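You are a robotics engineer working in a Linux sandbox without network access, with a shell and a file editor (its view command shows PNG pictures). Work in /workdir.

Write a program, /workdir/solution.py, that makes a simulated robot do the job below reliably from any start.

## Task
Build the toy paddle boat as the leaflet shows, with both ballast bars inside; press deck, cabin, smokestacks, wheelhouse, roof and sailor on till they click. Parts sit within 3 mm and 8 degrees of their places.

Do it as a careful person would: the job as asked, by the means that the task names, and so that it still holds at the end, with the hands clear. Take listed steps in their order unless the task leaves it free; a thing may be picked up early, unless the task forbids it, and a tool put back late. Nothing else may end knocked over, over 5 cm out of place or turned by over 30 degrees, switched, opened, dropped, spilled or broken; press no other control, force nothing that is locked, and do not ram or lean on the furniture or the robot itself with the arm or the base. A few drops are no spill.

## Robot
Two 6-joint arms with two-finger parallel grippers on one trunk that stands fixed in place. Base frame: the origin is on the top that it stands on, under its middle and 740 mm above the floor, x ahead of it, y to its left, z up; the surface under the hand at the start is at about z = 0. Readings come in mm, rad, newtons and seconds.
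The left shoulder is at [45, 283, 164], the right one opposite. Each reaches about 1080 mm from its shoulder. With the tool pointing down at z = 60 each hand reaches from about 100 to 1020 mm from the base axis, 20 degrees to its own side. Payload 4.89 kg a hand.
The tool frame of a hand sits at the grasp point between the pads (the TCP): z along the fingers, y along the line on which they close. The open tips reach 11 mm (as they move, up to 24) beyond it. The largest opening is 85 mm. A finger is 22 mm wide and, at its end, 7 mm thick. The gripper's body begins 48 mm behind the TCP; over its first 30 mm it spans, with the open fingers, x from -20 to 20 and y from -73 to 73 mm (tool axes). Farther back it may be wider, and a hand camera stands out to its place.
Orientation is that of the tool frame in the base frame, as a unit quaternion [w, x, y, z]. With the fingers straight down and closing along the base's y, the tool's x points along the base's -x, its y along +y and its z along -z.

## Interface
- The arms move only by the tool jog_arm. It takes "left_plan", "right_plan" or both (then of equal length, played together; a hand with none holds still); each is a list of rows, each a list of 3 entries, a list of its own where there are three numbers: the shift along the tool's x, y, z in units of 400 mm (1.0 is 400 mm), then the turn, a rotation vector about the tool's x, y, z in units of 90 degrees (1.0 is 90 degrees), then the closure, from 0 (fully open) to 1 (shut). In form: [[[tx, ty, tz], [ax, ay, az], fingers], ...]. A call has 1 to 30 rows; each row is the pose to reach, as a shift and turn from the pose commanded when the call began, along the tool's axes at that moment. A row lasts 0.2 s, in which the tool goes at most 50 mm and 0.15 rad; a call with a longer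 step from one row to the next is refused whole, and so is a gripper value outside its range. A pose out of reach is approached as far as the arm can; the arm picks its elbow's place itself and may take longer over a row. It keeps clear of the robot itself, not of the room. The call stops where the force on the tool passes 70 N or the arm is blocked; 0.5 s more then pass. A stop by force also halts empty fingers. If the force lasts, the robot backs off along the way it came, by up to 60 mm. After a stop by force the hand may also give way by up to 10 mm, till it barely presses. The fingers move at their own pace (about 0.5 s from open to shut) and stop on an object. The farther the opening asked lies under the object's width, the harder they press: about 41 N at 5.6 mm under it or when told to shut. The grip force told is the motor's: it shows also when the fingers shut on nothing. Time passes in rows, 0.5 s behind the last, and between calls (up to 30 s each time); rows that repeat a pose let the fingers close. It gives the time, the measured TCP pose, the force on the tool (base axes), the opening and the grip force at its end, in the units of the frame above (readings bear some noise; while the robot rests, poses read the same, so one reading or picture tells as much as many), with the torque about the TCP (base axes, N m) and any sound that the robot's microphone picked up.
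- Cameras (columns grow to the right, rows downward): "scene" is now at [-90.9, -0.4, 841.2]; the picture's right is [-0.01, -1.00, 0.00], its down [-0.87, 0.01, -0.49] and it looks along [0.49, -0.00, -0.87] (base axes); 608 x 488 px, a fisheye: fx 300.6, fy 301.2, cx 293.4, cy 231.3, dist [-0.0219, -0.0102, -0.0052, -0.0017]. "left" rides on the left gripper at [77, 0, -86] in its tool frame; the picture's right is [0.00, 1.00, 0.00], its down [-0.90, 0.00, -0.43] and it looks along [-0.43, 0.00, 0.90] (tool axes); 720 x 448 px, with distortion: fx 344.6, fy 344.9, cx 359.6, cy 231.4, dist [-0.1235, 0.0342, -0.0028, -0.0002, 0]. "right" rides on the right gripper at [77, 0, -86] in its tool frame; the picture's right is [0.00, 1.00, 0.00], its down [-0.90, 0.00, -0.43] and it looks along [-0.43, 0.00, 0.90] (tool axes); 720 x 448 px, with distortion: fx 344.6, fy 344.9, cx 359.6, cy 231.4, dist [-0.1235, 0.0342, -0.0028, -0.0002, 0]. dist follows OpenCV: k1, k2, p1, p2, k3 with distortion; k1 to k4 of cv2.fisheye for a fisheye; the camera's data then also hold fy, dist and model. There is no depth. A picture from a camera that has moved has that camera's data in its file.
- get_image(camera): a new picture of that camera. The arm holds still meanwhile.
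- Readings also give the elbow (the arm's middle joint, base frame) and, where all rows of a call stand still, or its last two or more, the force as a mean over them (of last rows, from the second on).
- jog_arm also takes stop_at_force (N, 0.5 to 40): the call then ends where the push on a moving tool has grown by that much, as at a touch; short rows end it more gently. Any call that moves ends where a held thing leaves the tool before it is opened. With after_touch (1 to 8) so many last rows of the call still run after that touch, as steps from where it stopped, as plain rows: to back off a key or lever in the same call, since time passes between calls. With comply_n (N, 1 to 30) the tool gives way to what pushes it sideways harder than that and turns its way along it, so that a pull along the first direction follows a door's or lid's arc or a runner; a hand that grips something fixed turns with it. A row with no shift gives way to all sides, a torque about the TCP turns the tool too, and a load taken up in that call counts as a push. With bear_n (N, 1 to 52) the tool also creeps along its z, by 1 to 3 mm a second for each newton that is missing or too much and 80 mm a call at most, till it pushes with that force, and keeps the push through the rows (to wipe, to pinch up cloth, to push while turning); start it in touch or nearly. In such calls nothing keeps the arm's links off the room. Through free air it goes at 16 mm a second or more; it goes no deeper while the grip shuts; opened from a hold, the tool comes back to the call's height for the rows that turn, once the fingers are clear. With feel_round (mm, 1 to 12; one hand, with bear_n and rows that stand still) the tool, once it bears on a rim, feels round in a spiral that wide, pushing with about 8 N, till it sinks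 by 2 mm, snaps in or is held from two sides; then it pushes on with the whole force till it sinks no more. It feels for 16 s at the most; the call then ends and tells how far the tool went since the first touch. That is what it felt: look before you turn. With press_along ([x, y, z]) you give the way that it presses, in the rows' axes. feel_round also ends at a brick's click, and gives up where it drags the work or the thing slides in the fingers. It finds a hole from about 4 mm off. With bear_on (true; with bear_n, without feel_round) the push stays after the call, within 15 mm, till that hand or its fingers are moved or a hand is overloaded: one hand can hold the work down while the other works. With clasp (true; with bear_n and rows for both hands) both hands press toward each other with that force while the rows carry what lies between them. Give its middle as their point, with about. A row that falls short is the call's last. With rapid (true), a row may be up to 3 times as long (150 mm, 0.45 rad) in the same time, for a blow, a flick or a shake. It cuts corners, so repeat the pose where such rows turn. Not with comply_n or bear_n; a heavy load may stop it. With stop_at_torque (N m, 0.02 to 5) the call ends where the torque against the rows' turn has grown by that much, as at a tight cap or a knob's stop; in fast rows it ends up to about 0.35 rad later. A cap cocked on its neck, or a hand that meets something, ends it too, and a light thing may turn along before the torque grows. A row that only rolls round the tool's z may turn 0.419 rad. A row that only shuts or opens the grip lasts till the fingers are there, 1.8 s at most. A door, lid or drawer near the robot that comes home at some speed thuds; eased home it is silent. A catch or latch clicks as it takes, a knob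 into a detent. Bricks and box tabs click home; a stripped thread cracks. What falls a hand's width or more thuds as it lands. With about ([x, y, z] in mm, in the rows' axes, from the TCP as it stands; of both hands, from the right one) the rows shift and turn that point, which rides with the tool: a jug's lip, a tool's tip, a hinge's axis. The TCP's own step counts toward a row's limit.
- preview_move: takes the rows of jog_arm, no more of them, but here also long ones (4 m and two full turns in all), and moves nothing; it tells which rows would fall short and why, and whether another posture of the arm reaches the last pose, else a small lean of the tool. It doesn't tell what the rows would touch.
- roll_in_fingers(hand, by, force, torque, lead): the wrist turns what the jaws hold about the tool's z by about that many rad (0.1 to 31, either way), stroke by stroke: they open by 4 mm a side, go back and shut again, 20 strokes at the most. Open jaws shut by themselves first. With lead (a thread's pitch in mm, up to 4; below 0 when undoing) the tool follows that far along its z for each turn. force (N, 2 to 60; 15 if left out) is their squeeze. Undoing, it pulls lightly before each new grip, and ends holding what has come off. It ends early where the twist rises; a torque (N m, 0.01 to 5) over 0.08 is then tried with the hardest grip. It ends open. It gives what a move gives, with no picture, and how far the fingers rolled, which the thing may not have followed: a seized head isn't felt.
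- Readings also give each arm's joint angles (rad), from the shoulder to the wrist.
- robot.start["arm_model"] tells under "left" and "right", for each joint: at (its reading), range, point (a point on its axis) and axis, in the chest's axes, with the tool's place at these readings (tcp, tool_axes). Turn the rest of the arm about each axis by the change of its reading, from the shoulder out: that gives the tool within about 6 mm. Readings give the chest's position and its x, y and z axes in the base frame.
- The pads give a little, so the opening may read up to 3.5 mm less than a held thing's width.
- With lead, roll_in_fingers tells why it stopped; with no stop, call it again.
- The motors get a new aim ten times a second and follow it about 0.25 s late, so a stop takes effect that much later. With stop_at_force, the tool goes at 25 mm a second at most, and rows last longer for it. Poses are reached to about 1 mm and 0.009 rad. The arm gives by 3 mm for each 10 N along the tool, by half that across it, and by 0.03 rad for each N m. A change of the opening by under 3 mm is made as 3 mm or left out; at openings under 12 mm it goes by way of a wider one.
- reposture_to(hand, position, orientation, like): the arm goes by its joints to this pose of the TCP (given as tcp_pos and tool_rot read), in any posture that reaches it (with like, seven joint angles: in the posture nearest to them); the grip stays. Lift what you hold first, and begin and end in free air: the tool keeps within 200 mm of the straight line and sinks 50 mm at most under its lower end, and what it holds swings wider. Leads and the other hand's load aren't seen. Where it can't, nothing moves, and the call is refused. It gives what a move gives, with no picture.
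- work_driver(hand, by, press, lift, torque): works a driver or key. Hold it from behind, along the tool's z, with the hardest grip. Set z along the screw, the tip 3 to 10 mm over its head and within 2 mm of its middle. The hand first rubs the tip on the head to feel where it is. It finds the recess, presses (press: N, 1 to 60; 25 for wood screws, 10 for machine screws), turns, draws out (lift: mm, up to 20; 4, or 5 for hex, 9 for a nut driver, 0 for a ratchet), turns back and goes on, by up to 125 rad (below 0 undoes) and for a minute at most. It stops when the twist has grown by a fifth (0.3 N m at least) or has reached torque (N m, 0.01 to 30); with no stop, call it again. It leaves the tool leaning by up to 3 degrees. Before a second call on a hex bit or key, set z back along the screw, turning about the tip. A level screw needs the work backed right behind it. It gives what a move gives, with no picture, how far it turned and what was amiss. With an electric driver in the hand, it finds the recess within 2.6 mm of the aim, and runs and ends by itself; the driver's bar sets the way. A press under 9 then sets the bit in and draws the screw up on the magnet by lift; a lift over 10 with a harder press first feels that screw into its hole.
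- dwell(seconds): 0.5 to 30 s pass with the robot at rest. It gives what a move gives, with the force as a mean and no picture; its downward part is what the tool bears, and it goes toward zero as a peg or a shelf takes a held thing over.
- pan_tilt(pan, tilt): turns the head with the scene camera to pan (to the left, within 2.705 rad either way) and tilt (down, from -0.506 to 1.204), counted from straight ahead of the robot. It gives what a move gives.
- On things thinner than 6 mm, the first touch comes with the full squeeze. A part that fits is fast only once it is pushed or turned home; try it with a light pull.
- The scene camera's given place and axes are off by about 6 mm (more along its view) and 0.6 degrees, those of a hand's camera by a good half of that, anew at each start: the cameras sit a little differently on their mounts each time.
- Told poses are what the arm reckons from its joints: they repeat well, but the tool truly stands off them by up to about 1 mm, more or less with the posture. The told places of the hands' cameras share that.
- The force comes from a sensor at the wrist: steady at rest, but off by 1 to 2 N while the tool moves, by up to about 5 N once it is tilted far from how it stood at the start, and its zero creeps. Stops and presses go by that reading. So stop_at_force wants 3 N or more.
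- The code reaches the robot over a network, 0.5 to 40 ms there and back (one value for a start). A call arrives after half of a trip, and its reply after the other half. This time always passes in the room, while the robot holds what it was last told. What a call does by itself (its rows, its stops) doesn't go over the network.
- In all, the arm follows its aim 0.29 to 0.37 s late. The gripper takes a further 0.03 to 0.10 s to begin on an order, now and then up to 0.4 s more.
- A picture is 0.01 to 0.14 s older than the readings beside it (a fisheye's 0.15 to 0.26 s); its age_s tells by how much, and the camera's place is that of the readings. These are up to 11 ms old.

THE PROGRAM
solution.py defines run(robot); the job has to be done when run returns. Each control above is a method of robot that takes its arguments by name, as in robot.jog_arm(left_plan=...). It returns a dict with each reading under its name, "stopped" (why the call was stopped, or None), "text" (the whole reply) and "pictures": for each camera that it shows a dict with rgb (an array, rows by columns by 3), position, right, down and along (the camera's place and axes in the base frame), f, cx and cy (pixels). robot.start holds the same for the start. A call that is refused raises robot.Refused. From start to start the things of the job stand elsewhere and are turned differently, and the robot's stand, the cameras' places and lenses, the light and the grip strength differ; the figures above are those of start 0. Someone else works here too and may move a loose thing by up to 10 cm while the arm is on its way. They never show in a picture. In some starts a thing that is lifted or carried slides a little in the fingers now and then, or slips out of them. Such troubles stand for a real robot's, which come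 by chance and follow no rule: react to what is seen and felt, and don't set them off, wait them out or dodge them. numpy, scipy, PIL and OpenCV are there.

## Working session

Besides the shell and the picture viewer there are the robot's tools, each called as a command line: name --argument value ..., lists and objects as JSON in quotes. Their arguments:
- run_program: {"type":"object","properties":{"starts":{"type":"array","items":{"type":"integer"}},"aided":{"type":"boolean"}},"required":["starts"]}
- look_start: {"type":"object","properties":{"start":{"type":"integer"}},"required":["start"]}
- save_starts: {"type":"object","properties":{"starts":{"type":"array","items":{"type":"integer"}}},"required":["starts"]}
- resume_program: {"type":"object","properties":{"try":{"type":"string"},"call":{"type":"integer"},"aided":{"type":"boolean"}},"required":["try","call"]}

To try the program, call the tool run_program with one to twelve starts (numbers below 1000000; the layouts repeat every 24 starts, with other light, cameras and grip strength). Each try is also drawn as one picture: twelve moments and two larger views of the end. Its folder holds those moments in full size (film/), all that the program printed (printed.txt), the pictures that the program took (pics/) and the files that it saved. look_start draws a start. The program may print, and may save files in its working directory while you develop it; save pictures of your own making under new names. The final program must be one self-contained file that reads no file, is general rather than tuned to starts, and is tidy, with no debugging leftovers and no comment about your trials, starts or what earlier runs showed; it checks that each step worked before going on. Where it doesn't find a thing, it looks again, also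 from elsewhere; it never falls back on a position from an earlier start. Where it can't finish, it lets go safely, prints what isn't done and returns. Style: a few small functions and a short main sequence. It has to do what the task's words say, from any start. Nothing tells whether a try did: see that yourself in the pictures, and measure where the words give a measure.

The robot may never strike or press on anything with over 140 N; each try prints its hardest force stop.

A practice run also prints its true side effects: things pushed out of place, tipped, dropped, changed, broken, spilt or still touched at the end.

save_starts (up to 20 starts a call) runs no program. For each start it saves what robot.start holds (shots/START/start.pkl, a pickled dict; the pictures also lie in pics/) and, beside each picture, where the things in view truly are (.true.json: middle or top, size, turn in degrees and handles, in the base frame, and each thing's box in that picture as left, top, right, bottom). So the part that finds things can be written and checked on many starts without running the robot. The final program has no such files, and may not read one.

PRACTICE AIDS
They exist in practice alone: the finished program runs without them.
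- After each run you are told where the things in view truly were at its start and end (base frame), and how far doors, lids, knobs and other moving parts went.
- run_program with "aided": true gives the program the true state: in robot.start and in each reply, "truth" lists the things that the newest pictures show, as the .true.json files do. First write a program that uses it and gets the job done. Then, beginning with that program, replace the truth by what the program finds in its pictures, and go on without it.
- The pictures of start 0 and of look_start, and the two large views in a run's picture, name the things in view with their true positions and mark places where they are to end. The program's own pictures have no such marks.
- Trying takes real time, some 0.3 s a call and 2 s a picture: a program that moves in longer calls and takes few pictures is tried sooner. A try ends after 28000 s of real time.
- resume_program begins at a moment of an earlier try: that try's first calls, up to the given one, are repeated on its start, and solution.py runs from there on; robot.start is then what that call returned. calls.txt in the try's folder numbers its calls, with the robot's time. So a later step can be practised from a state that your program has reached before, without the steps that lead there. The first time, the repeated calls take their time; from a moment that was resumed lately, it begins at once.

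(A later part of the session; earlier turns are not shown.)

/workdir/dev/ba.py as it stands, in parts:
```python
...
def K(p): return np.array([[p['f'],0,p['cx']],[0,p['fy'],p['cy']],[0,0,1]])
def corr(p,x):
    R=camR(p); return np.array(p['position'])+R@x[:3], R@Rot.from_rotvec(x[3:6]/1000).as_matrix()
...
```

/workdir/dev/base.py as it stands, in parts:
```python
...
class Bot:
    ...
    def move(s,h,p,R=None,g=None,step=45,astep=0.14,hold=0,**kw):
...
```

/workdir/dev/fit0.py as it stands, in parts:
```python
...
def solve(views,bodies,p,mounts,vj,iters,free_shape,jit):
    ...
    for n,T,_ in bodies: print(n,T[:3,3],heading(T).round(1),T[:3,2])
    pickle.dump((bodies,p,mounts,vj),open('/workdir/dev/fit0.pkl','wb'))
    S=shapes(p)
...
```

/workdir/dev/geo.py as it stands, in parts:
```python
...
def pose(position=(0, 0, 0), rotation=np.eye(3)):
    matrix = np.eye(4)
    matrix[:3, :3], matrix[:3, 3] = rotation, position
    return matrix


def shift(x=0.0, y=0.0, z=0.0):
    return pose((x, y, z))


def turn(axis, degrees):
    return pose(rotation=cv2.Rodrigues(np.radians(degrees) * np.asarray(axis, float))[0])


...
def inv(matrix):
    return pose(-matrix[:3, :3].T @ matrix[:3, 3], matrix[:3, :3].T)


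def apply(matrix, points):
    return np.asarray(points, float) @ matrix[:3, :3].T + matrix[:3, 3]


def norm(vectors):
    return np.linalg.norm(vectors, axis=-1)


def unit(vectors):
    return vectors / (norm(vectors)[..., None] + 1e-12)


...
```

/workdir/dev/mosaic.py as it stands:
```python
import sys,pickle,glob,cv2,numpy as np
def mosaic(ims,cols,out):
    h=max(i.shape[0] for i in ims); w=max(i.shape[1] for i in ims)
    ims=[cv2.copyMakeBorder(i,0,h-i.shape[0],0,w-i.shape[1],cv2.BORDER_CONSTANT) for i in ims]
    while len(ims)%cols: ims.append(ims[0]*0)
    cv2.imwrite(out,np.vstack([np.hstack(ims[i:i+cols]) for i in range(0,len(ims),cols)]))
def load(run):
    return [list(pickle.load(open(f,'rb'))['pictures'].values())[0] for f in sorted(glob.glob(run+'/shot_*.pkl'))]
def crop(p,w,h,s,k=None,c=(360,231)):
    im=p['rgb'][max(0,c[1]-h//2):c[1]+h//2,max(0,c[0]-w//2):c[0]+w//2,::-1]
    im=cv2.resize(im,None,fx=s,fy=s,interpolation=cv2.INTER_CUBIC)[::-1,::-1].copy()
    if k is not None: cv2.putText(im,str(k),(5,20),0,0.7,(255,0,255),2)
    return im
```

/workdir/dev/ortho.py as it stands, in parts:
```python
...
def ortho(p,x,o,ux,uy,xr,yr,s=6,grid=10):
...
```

View /workdir/v/a.png

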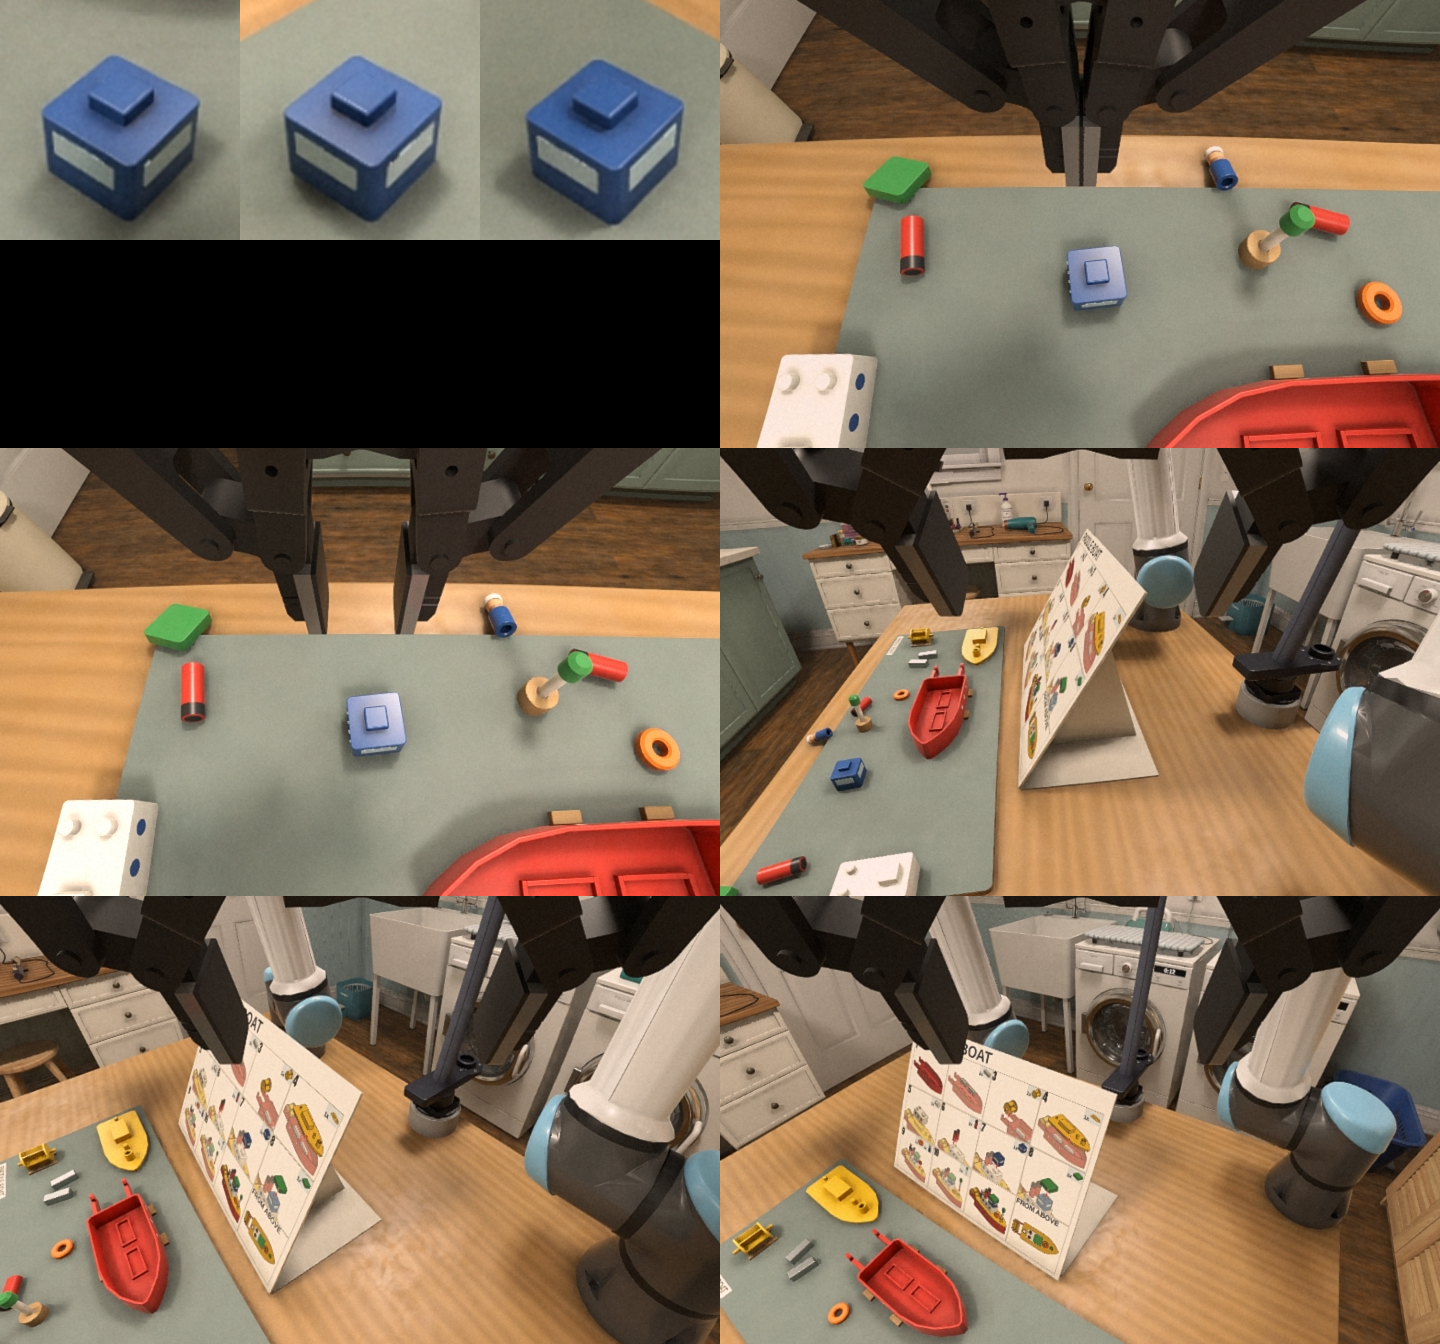

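```bash
cd /workdir; python3 - <<'E'
import sys; sys.path.insert(0,'dev')
from ortho import *
P=load('runs/007_start3')
def ray(i,u,v):
    p=P[i]; c,R=corr(p,np.zeros(6)); d=cv2.undistortPoints(np.array([[[719-u,447-v]]],float),K(p),np.array(p['dist']))[0,0]
    d=R@np.r_[d,1]; return c,d/np.linalg.norm(d)
def tri(*o):
    A=np.zeros((3,3));b=np.zeros(3)
    for c,d in [ray(*x) for x in o]:
        M=np.eye(3)-np.outer(d,d);A+=M;b+=M@c
    return np.linalg.solve(A,b)
def onz(o,z):
    c,d=ray(*o); return c+d*(z-c[2])/d[2]
L=lambda p:rz(-87)@(p-[325,-112,0])
print('top',L(tri((14,425,147),(15,362,197),(16,396,197))))
print('foot',L(onz((14,300,337),1)),L(onz((15,268,392),1)),L(onz((16,336,382),1)),L(onz((16,175,271),1)))
print('plate',L(onz((14,438,326),1)),L(onz((15,381,323),1)),L(onz((16,397,301),1)))
print('pole foot centre',tri((14,548,250),(15,435,215)),'bracket front',tri((14,516,215),(15,410,188)),'cup',tri((14,600,200),(15,467,158),(16,428,157)),'pole',tri((14,568,190),(15,437,180)))
for i,u,v in [(15,496,0),(16,436,0),(14,610,80)]:
    c,d=ray(i,u,v); print(c+d*(0-c[1])/d[1])
import pickle,glob
R=[pickle.load(open(f,'rb')) for f in sorted(glob.glob('runs/007_start3/shot*'))]
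ims=[ortho(P[i],np.zeros(6),(680,60,150),(-1,0,0),(0,0,1),(-110,110),(-35,230),s=3,grid=20) for i in (3,4,5,6,7)]
mosaic(ims[:3]+ims[4:],2,'v/a.png'); print(P[3]['position'],[R[i]['read']['left_grip_width'] for i in (3,4,5,6,7)])
E
```

```text
top [207.81  58.33 259.94]
foot [202.8  -89.81   1.  ] [201.05 -90.89   1.  ] [205.61 -91.8    1.  ] [-205.73  -95.47    1.  ]
plate [207.81  99.84   1.  ] [208.96  97.87   1.  ] [210.79  93.48   1.  ]
pole foot centre [ 3.14  5.88 30.53] bracket front [ 47.91 -34.29  86.9 ] cup [-44.43  27.75 141.66] pole [ 44.85  36.08 156.64]
[-67.96   0.   404.83]
[-79.81   0.   449.62]
[-24.51   0.   309.75]
[ 679.3 -258.4  327.7] [85.2, 85.2, 34.5, 0.0, 0.0]
```

View /workdir/v/a.png

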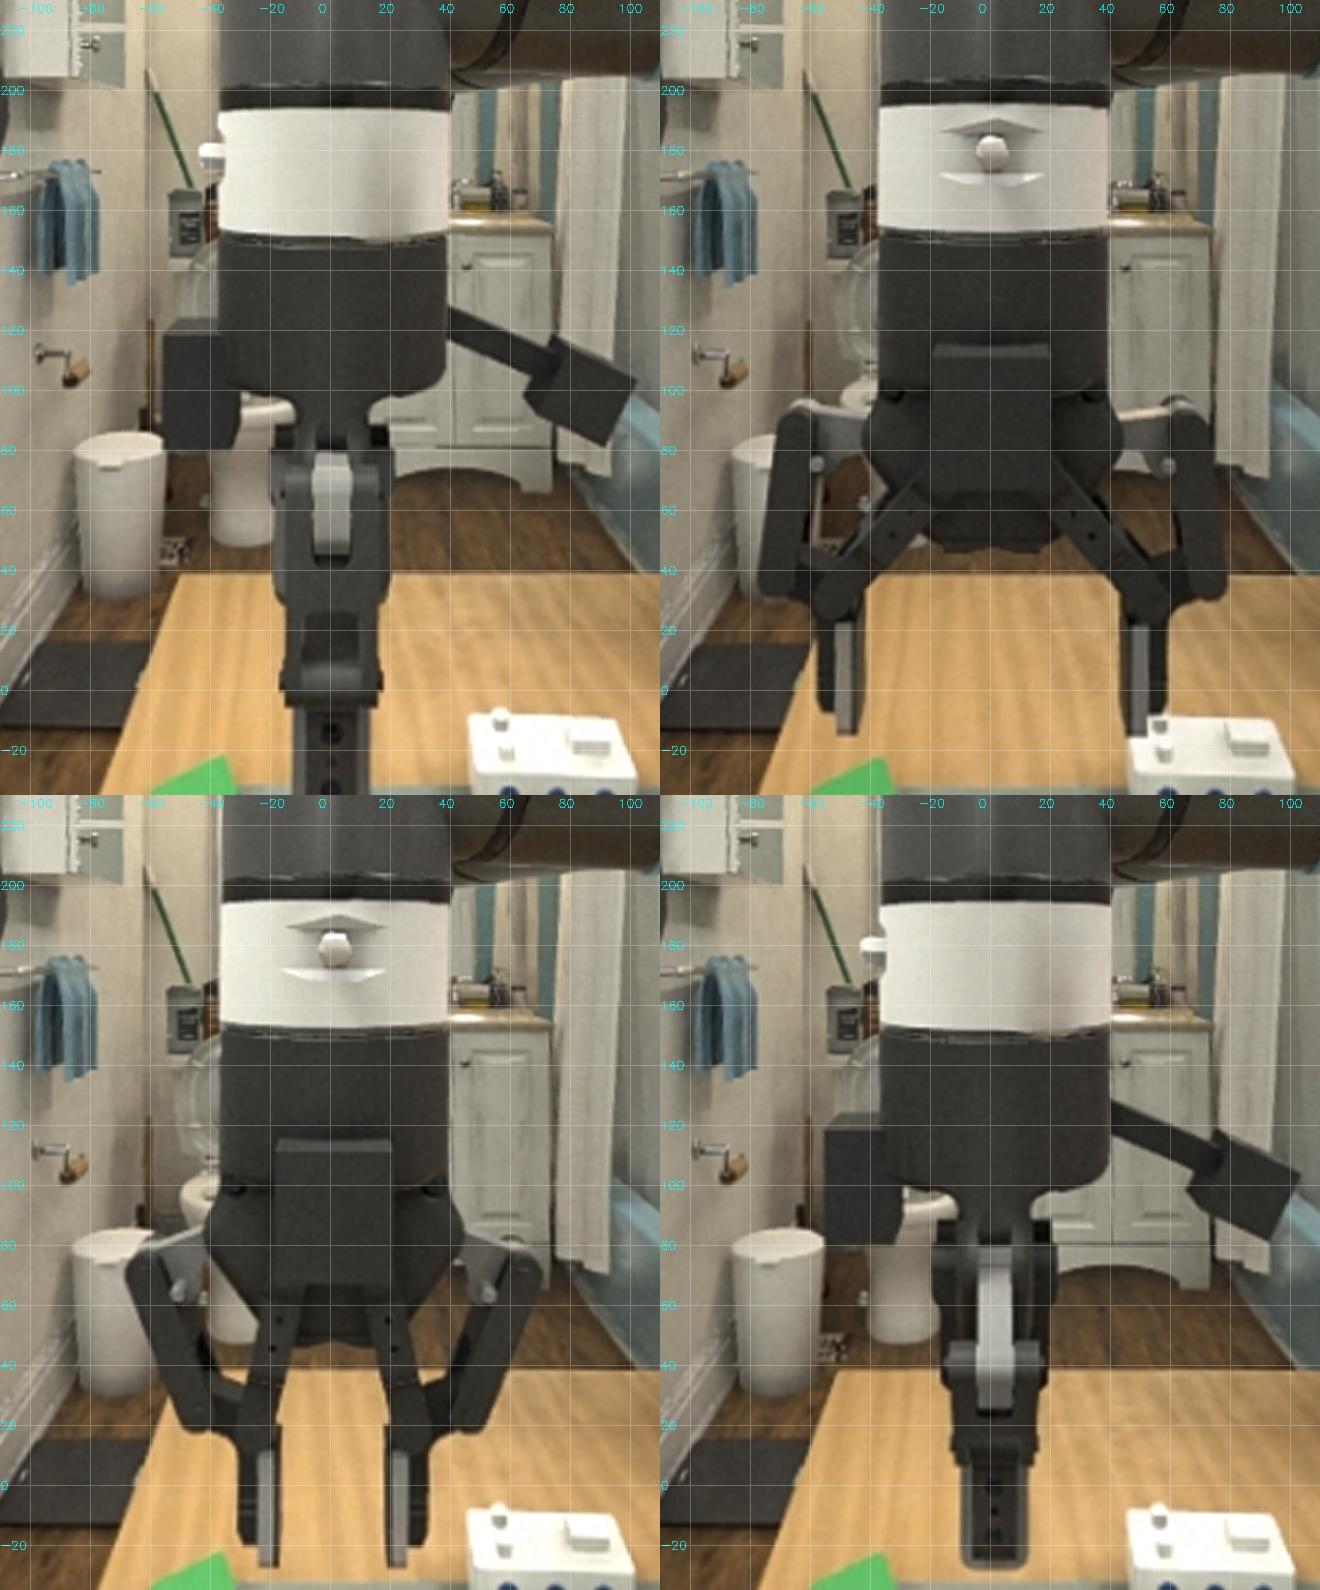

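```bash
cd /workdir
cat > dev/arm.py <<'E'
from geo import *

# ---------------------------------------------------------------- the arms

UPPER_ARM, FOREARM, WRIST, HAND, SIDESTEP = 425.0, 392.0, 100.0, 242.0, 134.0
FULL_OPENING = 85.0
DOWN = pose(rotation=np.diag([-1.0, 1.0, -1.0]))


def tip_depth(opening):
    """How far the finger tips reach beyond the TCP."""
    return np.sqrt(57.0 ** 2 - (opening / 2 - 5) ** 2) - 32.4


def gripper_boxes(opening, closed_to=None):
    """Boxes (low corner, high corner) round the hand, swept between two openings."""
    inner = opening if closed_to is None else closed_to
    near, far, tip, back = inner / 2, opening / 2, tip_depth(inner), tip_depth(opening)
    finger = np.array([[(-11, near, back - 38), (11, far + 7, tip)],
                       [(-8, near, back - 42), (8, far + 13, tip - 6)],
                       [(-15, near, back - 62), (15, far + 34, tip - 41)],
                       [(-20, near / 2 + 6, -70), (20, far + 14, tip - 56)],
                       [(-15, 40, -98), (15, 66 + opening / 9, tip - 58 - (85 - opening) / 4)]])
    mirrored = finger.copy()
    mirrored[:, :, 1] = -finger[:, ::-1, 1]
    body = [[(-20, -42, -100), (20, 42, -47)], [(-39, -39, -200), (39, 39, -97)],
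            [(-57, -23, -124), (-29, 23, -79)], [(38, -23, -128), (103, 23, -79)]]
    return np.concatenate([finger, mirrored, body])


def box_distance(points, boxes):
    gaps = np.maximum(boxes[:, 0] - points[:, None], points[:, None] - boxes[:, 1])
    return (norm(np.maximum(gaps, 0)) + np.minimum(gaps.max(2), 0)).min(1)


def beads(start, end, count):
    return [start + (end - start) * f for f in np.linspace(0, 1, count)]


class Kinematics:
    """One six-joint arm in its elbow-up posture. All methods take rows of joint angles or poses."""

    RADII = np.repeat([63.0, 61, 54, 57, 41, 42, 42, 40, 30, 26, 22], [3, 4, 11, 4, 11, 5, 4, 5, 2, 4, 2])
    ROOT, MIDDLE, TOOL = slice(0, 18), slice(18, 33), slice(38, None)

    def __init__(self, side, base, limits):
        self.side, self.base, self.limits = side, np.array(base, float), np.array(limits)

    def frames(self, q):
        q = np.atleast_2d(q).T[:, :, None]
        forward = np.cos(q[0]) * X - self.side * np.sin(q[0]) * Y
        inward = -self.side * np.cross(Z, forward)
        elbow = self.base + UPPER_ARM * (np.sin(q[1]) * forward + np.cos(q[1]) * Z)
        wrist = elbow + FOREARM * (np.sin(q[1] + q[2]) * forward + np.cos(q[1] + q[2]) * Z)
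        link = np.cos(q[1] + q[2] - q[3]) * forward - np.sin(q[1] + q[2] - q[3]) * Z
        z = np.cos(q[4]) * inward + self.side * np.sin(q[4]) * np.cross(link, inward)
        x = -np.cos(q[5]) * link + self.side * np.sin(q[5]) * np.cross(z, link)
        tool = np.tile(np.eye(4), (len(z), 1, 1))
        tool[:, :3] = np.stack([x, np.cross(z, x), z, wrist + SIDESTEP * inward + WRIST * link + HAND * z], 2)
        return inward, elbow, wrist, link, tool

    def tool(self, q):
        return self.frames(q)[-1]

    def joints(self, tools):
        """Joint angles for tool poses; NaN where a pose is out of reach."""
        tools = np.reshape(tools, (-1, 4, 4))
        x, z = tools[:, :3, 0], tools[:, :3, 2]
        centre = tools[:, :3, 3] - HAND * z - self.base
        with np.errstate(invalid="ignore"):
            bearing = np.arctan2(centre[:, 1], centre[:, 0]) + self.side * np.arcsin(SIDESTEP / norm(centre[:, :2]))
            forward = np.cos(bearing)[:, None] * X + np.sin(bearing)[:, None] * Y
            across = np.cross(Z, forward)
            link = unit(np.cross(z, across))
            out, up = ((centre - WRIST * link) * forward).sum(1), (centre - WRIST * link)[:, 2]
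            elbow = np.arccos((out ** 2 + up ** 2 - UPPER_ARM ** 2 - FOREARM ** 2) / (2 * UPPER_ARM * FOREARM))
            lean = np.arctan2(out, up) - np.arctan2(FOREARM * np.sin(elbow), UPPER_ARM + FOREARM * np.cos(elbow))
            pitch = lean + elbow + np.arctan2(link[:, 2], (link * forward).sum(1))
            swing = np.arccos(np.clip(-self.side * (z * across).sum(1), -1, 1))
            roll = np.arctan2(self.side * (x * np.cross(z, link)).sum(1), -(x * link).sum(1))
            q = np.c_[-self.side * bearing, lean, elbow, pitch, swing, roll]
            q[~(self.room(q) > 0)] = np.nan
        return q

    def room(self, q):
        """Distance (rad) to the nearest joint limit or straightened joint."""
        spare = np.minimum(q - self.limits[:, 0], self.limits[:, 1] - q).min(-1) - 0.03
        return np.minimum(spare, np.minimum(q[..., 2] - 0.2, 1.2 - abs(q[..., 4] - np.pi / 2)))

    def spheres(self, q):
        """Centres of the spheres (see RADII) that cover the arm down to the knuckles."""
        inward, elbow, wrist, link, tool = self.frames(q)
        base, (x, y, z, tcp) = self.base + 0 * elbow, tool[:, :3].transpose(2, 0, 1)
        centre = tcp - HAND * z
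        chain = (beads(base - 100 * Z, base + 20 * Z, 3) + beads(base + 38 * inward, base + 158 * inward, 4)
                 + beads(base + 138 * inward, elbow + 138 * inward, 11) + beads(elbow + 20 * inward, elbow + 150 * inward, 4)
                 + beads(elbow + 7 * inward, wrist + 7 * inward, 11) + beads(wrist - 13 * inward, wrist + 127 * inward, 5)
                 + beads(centre - 120 * link, centre, 4) + beads(centre - 22 * z, tcp - 100 * z, 5)
                 + [tcp - 100 * z + 82 * x, tcp - 100 * z - 40 * x]
                 + [tcp - d * z + s * y for d in (75, 45) for s in (-50, 50)] + beads(tcp - 60 * z, tcp - 25 * z, 2))
        return np.stack(chain, 1)

    def self_gap(self, spheres):
        def gap(a, b):
            apart = norm(spheres[:, a, None] - spheres[:, None, b])
            return (apart - self.RADII[a, None] - self.RADII[b]).min((1, 2))
        return np.minimum(gap(self.ROOT, slice(33, None)), gap(self.MIDDLE, self.TOOL))


def leaflet_gap(leaflet, points):
    """Distance to the leaning sheet, the props behind it and its base plate."""
    x, y, z = np.moveaxis(apply(inv(leaflet), points), -1, 0)
    ahead, up = -0.863 * (y + 96) + 0.505 * z, 0.505 * (y + 96) + 0.863 * z
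    sheet = [abs(x) - 210, abs(ahead) - 2, up - 306]
    props = [abs(x) - 150, ahead, 0.97 * (y - 97) + 0.24 * z]
    plate = [abs(x) - 210, abs(y) - 97, z - 3]
    return np.min([norm(np.maximum(np.stack(faces, -1), 0)) for faces in (sheet, props, plate)], 0)


POLE = np.array(beads(np.array([0.0, 0, 30]), np.array([0.0, 0, 100]), 3) + beads(np.array([0.0, 0, 130]), np.array([-110.0, 0, 850]), 19))
POLE_RADII = np.repeat([70.0, 40.0, 80.0], [3, 18, 1])
E
cat > dev/reach.py <<'E'
import sys; sys.path.insert(0,'/workdir/dev')
from arm import *
import json,pickle
np.set_printoptions(precision=2, suppress=True, linewidth=160)
def truth(s):
    seen={}
    for c in ['scene','left','right']:
        for t in json.load(open(f'/workdir/shots/{s}/pics/000_{c}.true.json'))['things']: seen[(t['name'],tuple(t['centre']))]=t
    return list(seen.values())
def kin(d,h):
    m=d['arm_model'][h]; return Kinematics(1 if h=='left' else -1,np.add(m['point'][0],d['chest position']),np.delete(m['range'],2,0))
if __name__=='__main__':
  for s in range(1,24):
    d=pickle.load(open(f'/workdir/shots/{s}/start.pkl','rb')); T=truth(s)
    lf=[t for t in T if 'leaflet' in t['name']][0]; L=shift(*lf['centre'][:2])@turn(Z,lf['yaw'])
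    out=f'{s:2d} '
    K={h:kin(d,h) for h in ('left','right')}
    for h,k in K.items():
        q=np.delete(d[h+'_joint angles'],2); t=k.tool(q)[0]
        assert norm(t[:3,3]-d[h+'_tcp_pos'])<3 and abs(k.joints(t)[0]-q).max()<1e-6,(t,q,k.joints(t))
        out+=f'{(leaflet_gap(L,k.spheres(q))-k.RADII).min():4.0f}'
    for t in T:
        n=t['name'].split()[-1]
        if n in('board','leaflet'): continue
        r=''
        for h,k in K.items():
            best=None
            for tilt in (0,10,20,30,45):
                tools=np.array([shift(*t['centre'])@turn(Z,a)@turn(Y,tilt)@turn(Z,b)@DOWN@shift(z=-15) for a in range(0,360,30) for b in (0,90,180,270)])
                q=k.joints(tools); q=q[~np.isnan(q[:,0])]
                if not len(q): continue
                sp=k.spheres(q); g=np.minimum((leaflet_gap(L,sp)-k.RADII).min(1),k.self_gap(sp)+10)
                g=np.minimum(g,(norm(sp[:,:,None]-POLE)-k.RADII[:,None]-POLE_RADII).min((1,2))+10)
                if g.max()>12: best=tilt; break
            if best is not None: r+=h[0].upper()+(str(best) if best else '')
        if r!='LR': out+=f' {n[:6]}:{r or "-----"}'
    print(out)
E
python3 dev/reach.py
```

```text
 1  166  93 bar:L20R bar:L10R wheel:R deck:R smokes:LR20 roof:L sailor:LR20
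 2   -9 262 cabin:R10 smokes:R smokes:R wheelh:R roof:R sailor:R
 3  177 111 bar:L10R bar:L10R wheel:R smokes:LR10 roof:LR30
 4   11 303 cabin:R smokes:R wheelh:R roof:R sailor:L10R
 5    6 278 mast:L10R cabin:R smokes:R smokes:R wheelh:R roof:R10 sailor:L20R
 6  178 103 wheel:R ring:L20R deck:L20R roof:LR30
 7   21 276 cabin:R smokes:L20R wheelh:L10R roof:R
 8  -10 276 deck:L10R cabin:L20R smokes:R roof:R
 9   -7 266 mast:L10R cabin:R smokes:R wheelh:R roof:R sailor:R
10  194 128 bar:L10R wheel:R smokes:LR30 roof:LR20
11  168 144 wheel:R ring:L10R deck:L10R smokes:L10R wheelh:LR10 sailor:L10R
12    8 258 wheel:LR10 deck:L10R10 cabin:R smokes:L30R wheelh:L20R roof:R sailor:L20R
13   -5 286 cabin:R smokes:R wheelh:R roof:R
14  216  88 bar:L20R wheel:R smokes:LR10 smokes:LR10 wheelh:L10R roof:L
15  243  48 bar:L10R bar:L10R wheel:R smokes:LR10 roof:LR20
16   11 280 cabin:L10R smokes:R roof:L10R
17  175 108 bar:L20R wheel:R deck:L10R
18  201 120 bar:L10R wheel:R cabin:LR30 sailor:L10R
19  224  96 bar:L10R wheel:R smokes:LR20 roof:LR20
20    3 271 cabin:L20R smokes:L10R smokes:R wheelh:L10R roof:R
21    6 271 cabin:L30R smokes:R roof:R sailor:R
22  270  31 wheel:L deck:LR20 cabin:LR10 smokes:LR10
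23  180 138 bar:L20R bar:L10R wheel:R deck:L10R smokes:LR10 smokes:LR10 roof:LR20
```

```bash
cd /workdir
cat > dev/exp.py <<'E'
import sys,pickle
sys.path.insert(0,'/workdir/dev')
from base import Bot
from arm import *
import numpy as np
BOD=pickle.load(open('/workdir/dev/fit0.pkl','rb'))[0]
B={}
for n,T,_ in BOD: B.setdefault(n,[]).append(T)
HULL=B['hull'][0]
SKIP=('t:','left_','right_','chest','head','left joints','right joints')
class E(Bot):
    def T(s,h): return pose(*s.pose(h))
    def go(s,h,T,w=None,**kw):
        return s.move(h,T[:3,3],T[:3,:3],None if w is None else float(np.clip(1-w/85.2,0,1)),**kw)
    def rel(s,h,d,**kw):
        return s.go(h,shift(*d)@s.T(h),**kw)
    def log(s,h,tag):
        r=s.last; print(tag,r['t'],r[h+'_tcp_pos'],'F',r[h+'_force'],'w',r[h+'_grip_width'],r[h+'_grasp_force'],[l for l in r['text'].split('\n') if not l.startswith(SKIP)])
    def tr(s,name):
        for t in s.last.get('truth',[]):
            if name in t['name']: print('   truth',t['name'],t['centre'],t['yaw'],t['tilt'],t['foot_top_z'])
    def shot(s,h):
        r=s.r.get_image(camera=h); s.last['truth']=r.get('truth',[]); r['read']=s.last; s.n+=1
        pickle.dump(r,open(f'shot_{s.n:03d}_{h}.pkl','wb'))
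    def over(s,h,T,w=None,z=170):
        c=s.T(h); c[2,3]=max(z,c[2,3]); s.go(h,c); U=T.copy(); U[2,3]=z; s.go(h,U,w)
    def pick(s,h,T,w,squeeze=0):
        s.over(h,T,w+14); s.go(h,shift(z=25)@T); s.go(h,T,step=12); s.go(h,T,squeeze,hold=3); s.log(h,'picked')
        s.rel(h,(0,0,40),step=15); s.shot(h)
    def put(s,h,T,force=8,over=4):
        s.over(h,T); s.go(h,shift(z=25)@T); s.shot(h); s.go(h,shift(z=14)@T)
        s.go(h,shift(z=-over)@T,step=1.5,stop_at_force=force); s.log(h,'touch want %.1f'%T[2,3])
    def bear(s,h,n,**kw):
        s.last=s.r.jog_arm(**{h+'_plan':[[[0,0,0],[0,0,0],s.grip[h]]]*kw.pop('rows',4)},bear_n=n,**kw); s.log(h,'bear %d'%n)
    def let(s,h,w):
        s.last=s.r.jog_arm(**{h+'_plan':[[[0,0,0],[0,0,0],1-w/85.2]]}); s.grip[h]=1-w/85.2; s.log(h,'open'); s.rel(h,(0,0,60)); s.shot(h)
def grasp(x,z,w,yaw=0): return shift(x,0,z)@turn(Z,yaw)@DOWN@shift(z=-tip_depth(w))
E
cat > solution.py <<'E'
import sys
sys.path.insert(0,'/workdir/dev')
from exp import *
def run(robot):
    b=E(robot); h='right'
    b.go('left',shift(500,350,300)@DOWN)
    for T,x,y1,y2 in ((B['bar'][0],-50.7,-180,-180),(B['bar'][1],9.5,0,-180)):
        b.pick(h,T@grasp(0,5,14,y1),14)
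        b.put(h,HULL@shift(x,0,3)@grasp(0,5,14,y2)); b.let(h,24); b.tr('bar')
    b.pick(h,shift(659.8,-379.7,28.1)@grasp(0,10,40,-89),40)
    b.put(h,HULL@shift(-122.4,0,24)@grasp(0,10,40,180)); b.bear(h,15); b.let(h,52); b.tr('paddle wheel')
    g=grasp(-14,10.5,30,180)
    b.pick(h,B['deck'][0]@g,30)
    b.put(h,HULL@shift(0,0,27)@g)
    for n in (10,15,20,25,30,40): b.bear(h,n)
    b.let(h,44); b.tr('deck')
    b.go(h,shift(500,-350,300)@DOWN); h='left'
    g=grasp(0,10,46,0)
    b.pick(h,B['cabin'][0]@g,46)
    b.put(h,HULL@shift(-26.7,0,36)@g)
    for n in (10,15,20,25,30,40): b.bear(h,n)
    b.let(h,60); b.tr('cabin')
E
```

```text
(no output)
```

run_program --starts '[19]' --aided true

```text
start 19: the program ran to its end; ended at 120 s after 95 calls; force stops 0; side effects: none; picture: runs/008_start19/film.png
truly, at the start (base frame, mm): steel ballast bar middle [680.0, -189.0, 16.0], turned 117.0 degrees; steel ballast bar middle [658.0, -251.0, 16.0], turned -13.0 degrees; paddle wheel middle [660.0, -380.0, 28.0], turned 90.0 degrees; toy life ring middle [632.0, -104.0, 14.0], turned -164.0 degrees; boat mast middle [685.0, -65.0, 42.0], turned 90.0 degrees; boat deck middle [515.0, -329.0, 22.0], turned 90.0 degrees; boat cabin middle [515.0, 203.0, 27.0], turned -56.0 degrees; boat smokestack middle [678.0, 36.0, 17.0], turned -63.0 degrees; boat smokestack middle [692.0, 192.0, 17.0], turned -143.0 degrees; boat wheelhouse middle [569.0, 72.0, 25.0], turned 16.0 degrees; wheelhouse roof middle [681.0, 243.0, 10.0], turned -20.0 degrees; toy sailor middle [634.0, -59.0, 18.0], turned 170.0 degrees; paddle boat hull middle [560.0, -89.0, 25.0], turned 90.0 degrees; paddle boat leaflet middle [282.0, -119.0, 133.0], turned 85.0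 degrees; paddle boat work board middle [600.0, -110.0, 13.0], turned 90.0 degrees
truly, at the end (base frame, mm): paddle wheel middle [559.0, -188.0, 36.0], turned 93.0 degrees; toy life ring middle [632.0, -104.0, 14.0], turned -164.0 degrees; boat mast middle [685.0, -65.0, 42.0], turned 90.0 degrees; boat deck middle [560.0, -66.0, 52.0], turned 90.0 degrees; boat cabin middle [559.0, -93.0, 66.0], turned 90.0 degrees; boat smokestack middle [678.0, 35.0, 17.0], turned -115.0 degrees; boat wheelhouse middle [569.0, 72.0, 25.0], turned 16.0 degrees; wheelhouse roof middle [681.0, 243.0, 10.0], turned -20.0 degrees; toy sailor middle [633.0, -60.0, 18.0], turned -111.0 degrees; paddle boat hull middle [562.0, -88.0, 28.0], turned 90.0 degrees; paddle boat work board middle [600.0, -110.0, 13.0], turned 90.0 degrees; paddle boat leaflet middle [282.0, -119.0, 133.0], turned 85.0 degrees
.0 0 [13.0, 27.0]
   truth steel ballast bar [560.0, -57.0, 20.0] -90.0 0 [13.0, 27.0]
picked 47.0 [659.7, -379.7, 61.0] F [-0.5, 0.2, -0.2] w 40.5 30.4 []
touch want 65.6 55.8 [560.3, -189.4, 65.2] F [0.7, -1.6, 5.5] w 40.5 30.5 []
bear 15 57.2 [560.2, -190.5, 61.1] F [-2.0, -5.3, 12.3] w 40.5 30.1 []
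open 59.2 [560.5, -190.1, 62.2] F [-0.2, 0.1, 0.1] w 52.0 0.1 []
   truth paddle wheel [556.0, -189.0, 36.0] 92.0 86 [7.0, 64.0]
picked 66.6 [514.8, -342.6, 43.2] F [-0.5, -0.5, -0.1] w 29.9 30.9 []
STOPPED stopped in row 9 (right hand): the force on the tool changed by as much as was asked; the commanded pose now lies on the row's line, as far along as the tool got
touch want 70.2 76.7 [560.5, -79.6, 77.2] F [-0.6, 0.3, 0.3] w 29.9 30.6 ["stopped in row 9 (right hand): the force on the tool changed by as much as was asked; the commanded pose now lies on the row's line, as far along as the tool got"]
bear 10 78.2 [560.1, -79.7, 76.5] F [-0.8, 0.7, 8.0] w 29.9 30.6 []
bear 15 79.6 [559.1, -79.4, 74.3] F [-5.3, 1.0, 12.9] w 29.9 31.0 []
bear 20 81.0 [558.6, -79.3, 73.1] F [-8.9, 0.8, 18.4] w 30.4 30.6 []
bear 25 82.4 [558.1, -79.1, 71.7] F [-11.2, -0.3, 23.2] w 30.4 30.5 ['heard: snap']
bear 30 83.9 [558.1, -78.9, 71.6] F [-12.8, -0.5, 30.3] w 30.4 31.1 []
bear 40 85.3 [558.1, -78.7, 71.5] F [-15.5, -1.6, 39.7] w 30.4 30.7 []
open 87.2 [557.9, -78.8, 71.6] F [-0.1, 0.4, -0.4] w 44.4 0.1 []
   truth boat deck [559.0, -65.0, 52.0] 89.0 4 [36.0, 67.0]
picked 98.1 [515.1, 203.4, 41.0] F [0.3, -0.5, 0.0] w 46.1 30.5 []
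STOPPED stopped in row 5 (left hand): the force on the tool changed by as much as was asked; the commanded pose now lies on the row's line, as far along as the tool got
touch want 76.7 108.1 [560.1, -93.2, 91.7] F [0.5, 0.1, 1.7] w 46.1 30.6 ["stopped in row 5 (left hand): the force on the tool changed by as much as was asked; the commanded pose now lies on the row's line, as far along as the tool got"]
bear 10 109.5 [560.2, -93.2, 91.6] F [-0.9, 1.2, 9.2] w 46.1 31.1 []
bear 15 111.0 [560.3, -93.4, 91.6] F [-1.8, 2.3, 14.9] w 46.1 30.0 []
bear 20 112.4 [560.2, -93.5, 91.6] F [-0.9, 2.5, 18.9] w 46.1 30.7 []
bear 25 113.8 [559.3, -92.6, 80.8] F [-3.5, 1.7, 13.7] w 46.1 30.5 []
bear 30 115.2 [559.3, -93.3, 77.8] F [-7.1, 4.8, 26.2] w 46.8 30.6 ['heard: snap']
bear 40 116.7 [559.8, -94.3, 71.0] F [-9.1, 2.8, 33.1] w 46.8 30.8 []
open 118.5 [559.4, -93.9, 71.1] F [0.2, 0.3, 0.5] w 59.7 0.1 []
   truth boat cabin [559.0, -93.0, 66.0] 90.0 4 [46.0, 86.0]
```

```bash
cd /workdir; head -14 runs/008_start19/printed.txt | cut -c1-200; python3 - <<'E'
import sys; sys.path.insert(0,'dev')
from mosaic import *
P=load('runs/008_start19'); print(len(P))
mosaic([P[i]['rgb'][60:400,120:600,::-1][::-1,::-1] for i in range(len(P))],4,'v/a.png')
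E
```

```text
picked 8.5 [679.4, -189.1, 38.5] F [0.0, 0.1, -0.1] w 13.9 30.6 []
STOPPED stopped in row 13 (right hand): the force on the tool changed by as much as was asked; the commanded pose now lies on the row's line, as far along as the tool got
touch want 41.6 17.7 [559.6, -117.0, 42.8] F [0.2, -0.3, 1.3] w 13.9 31.1 ["stopped in row 13 (right hand): the force on the tool changed by as much as was asked; the commanded pose now lies on the ro
open 18.7 [559.5, -117.0, 42.7] F [0.0, -0.5, 0.3] w 24.0 0.0 []
   truth steel ballast bar [560.0, -117.0, 20.0] 90.0 0 [13.0, 27.0]
   truth steel ballast bar [658.0, -251.0, 16.0] -13.0 0 [9.0, 23.0]
picked 27.5 [657.8, -250.5, 39.1] F [-0.4, 0.4, 1.2] w 13.9 30.8 []
STOPPED stopped in row 13 (right hand): the force on the tool changed by as much as was asked; the commanded pose now lies on the row's line, as far along as the tool got
touch want 41.6 37.9 [560.1, -56.4, 42.8] F [0.0, 0.8, 0.4] w 13.9 30.4 ["stopped in row 13 (right hand): the force on the tool changed by as much as was asked; the commanded pose now lies on the row'
open 38.9 [560.1, -56.4, 42.7] F [-0.2, 0.6, -0.6] w 24.0 0.1 []
   truth steel ballast bar [560.0, -117.0, 20.0] 90.0 0 [13.0, 27.0]
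   truth steel ballast bar [560.0, -57.0, 20.0] -90.0 0 [13.0, 27.0]
picked 47.0 [659.7, -379.7, 61.0] F [-0.5, 0.2, -0.2] w 40.5 30.4 []
touch want 65.6 55.8 [560.3, -189.4, 65.2] F [0.7, -1.6, 5.5] w 40.5 30.5 []
15
```

View /workdir/v/a.png

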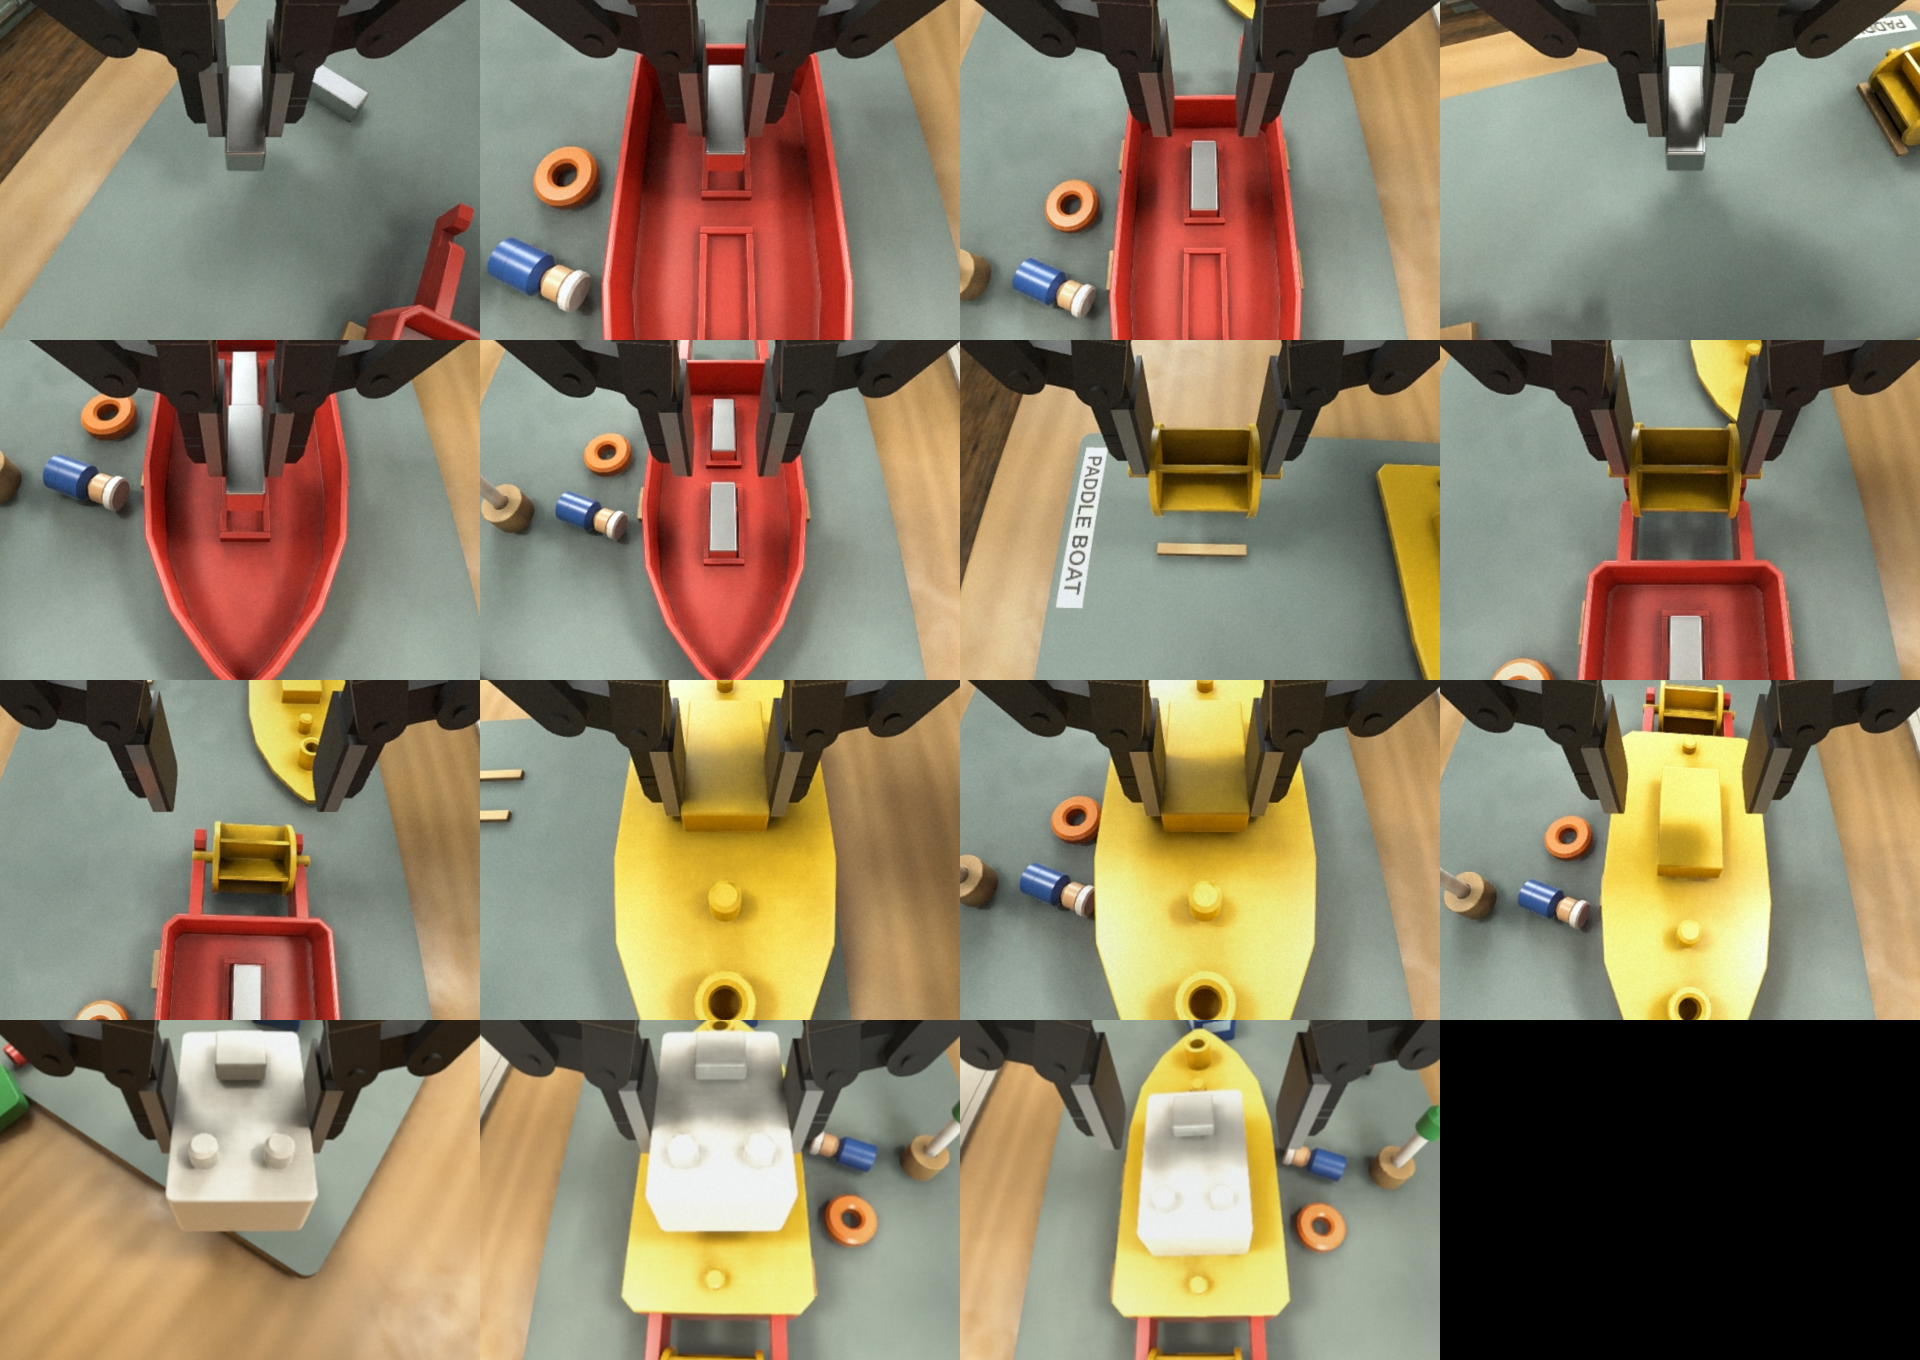

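```bash
cd /workdir
cat > solution.py <<'E'
import sys
sys.path.insert(0,'/workdir/dev')
from exp import *
def steps(b,h,n=14,d=1.0,lim=32):
    for i in range(n):
        R=b.T(h)[:3,:3]
        b.last=b.r.jog_arm(**{h+'_plan':[[list(R.T@[0,0,-d/400]),[0,0,0],b.grip[h]]]}); b.log(h,' step')
        if b.last[h+'_force'][2]>lim or 'snap' in b.last['text']: break
def run(robot):
    b=E(robot); h='right'
    b.go('left',shift(500,350,300)@DOWN)
    for T,x,y1,y2 in ((B['bar'][0],-50.7,-180,-180),(B['bar'][1],9.5,0,-180)):
        b.pick(h,T@grasp(0,5,14,y1),14)
        b.put(h,HULL@shift(x,0,4)@grasp(0,5,14,y2)); b.let(h,24)
    b.pick(h,shift(659.8,-379.7,28.1)@grasp(0,10,40,-89),40)
    b.put(h,HULL@shift(-122.4,0,24)@grasp(0,10,40,180),over=-1); b.let(h,52); b.tr('paddle')
    g=grasp(-14,10.5,30,180)
    b.pick(h,B['deck'][0]@g,30)
    b.put(h,HULL@shift(0,0,27)@g,force=4); steps(b,h,d=1.5)
    b.let(h,44); b.tr('deck')
    b.go(h,shift(500,-350,300)@DOWN); h='left'
    g=grasp(0,10,46,0)
    b.pick(h,B['cabin'][0]@g,46)
    b.put(h,HULL@shift(-26.7,0,36)@g,force=4); steps(b,h,d=1.5)
    b.let(h,60); b.tr('cabin')
    # stack: axis heading -93.5; place tilted from the far side
    S=shift(693.23,211.65,17)@turn(Z,-93.5)@turn(Y,90)
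    g=shift(z=27)@turn(Y,-45)@DOWN@shift(z=-(tip_depth(16)-7))
    b.pick(h,S@g,16)
    P=HULL@shift(-26.7-22,-11.5,64)@turn(Z,-90)@g
    print(P)
    b.put(h,P,force=4); steps(b,h,d=1.5)
    b.let(h,30); b.tr('stack')
    g=grasp(0,8,34,0)
    b.pick(h,B['wheelhouse'][0]@g,34)
    b.put(h,HULL@shift(-26.7+19,0,64)@turn(Z,0)@g,force=4); steps(b,h,d=1.5)
    b.let(h,48); b.tr('wheelhouse')
    g=grasp(0,2,40,0)
    b.pick(h,B['roof'][0]@g,40)
    b.put(h,HULL@shift(-26.7+19,0,89)@g,force=4); steps(b,h,d=1.5)
    b.let(h,54); b.tr('roof')
    b.go(h,shift(500,350,300)@DOWN); h='right'
    g=grasp(0,1.5,29,0)
    b.pick(h,B['ring'][0]@g,29)
    b.put(h,HULL@shift(29.3,0,36)@turn(Z,180)@g,force=4); b.let(h,40); b.tr('ring')
    g=grasp(0,52,15,0)
    b.pick(h,B['mast'][0]@g,15)
    b.put(h,HULL@shift(59.3,0,36)@turn(Z,180)@g,force=4); b.let(h,30); b.tr('mast')
E
```

```text
(no output)
```

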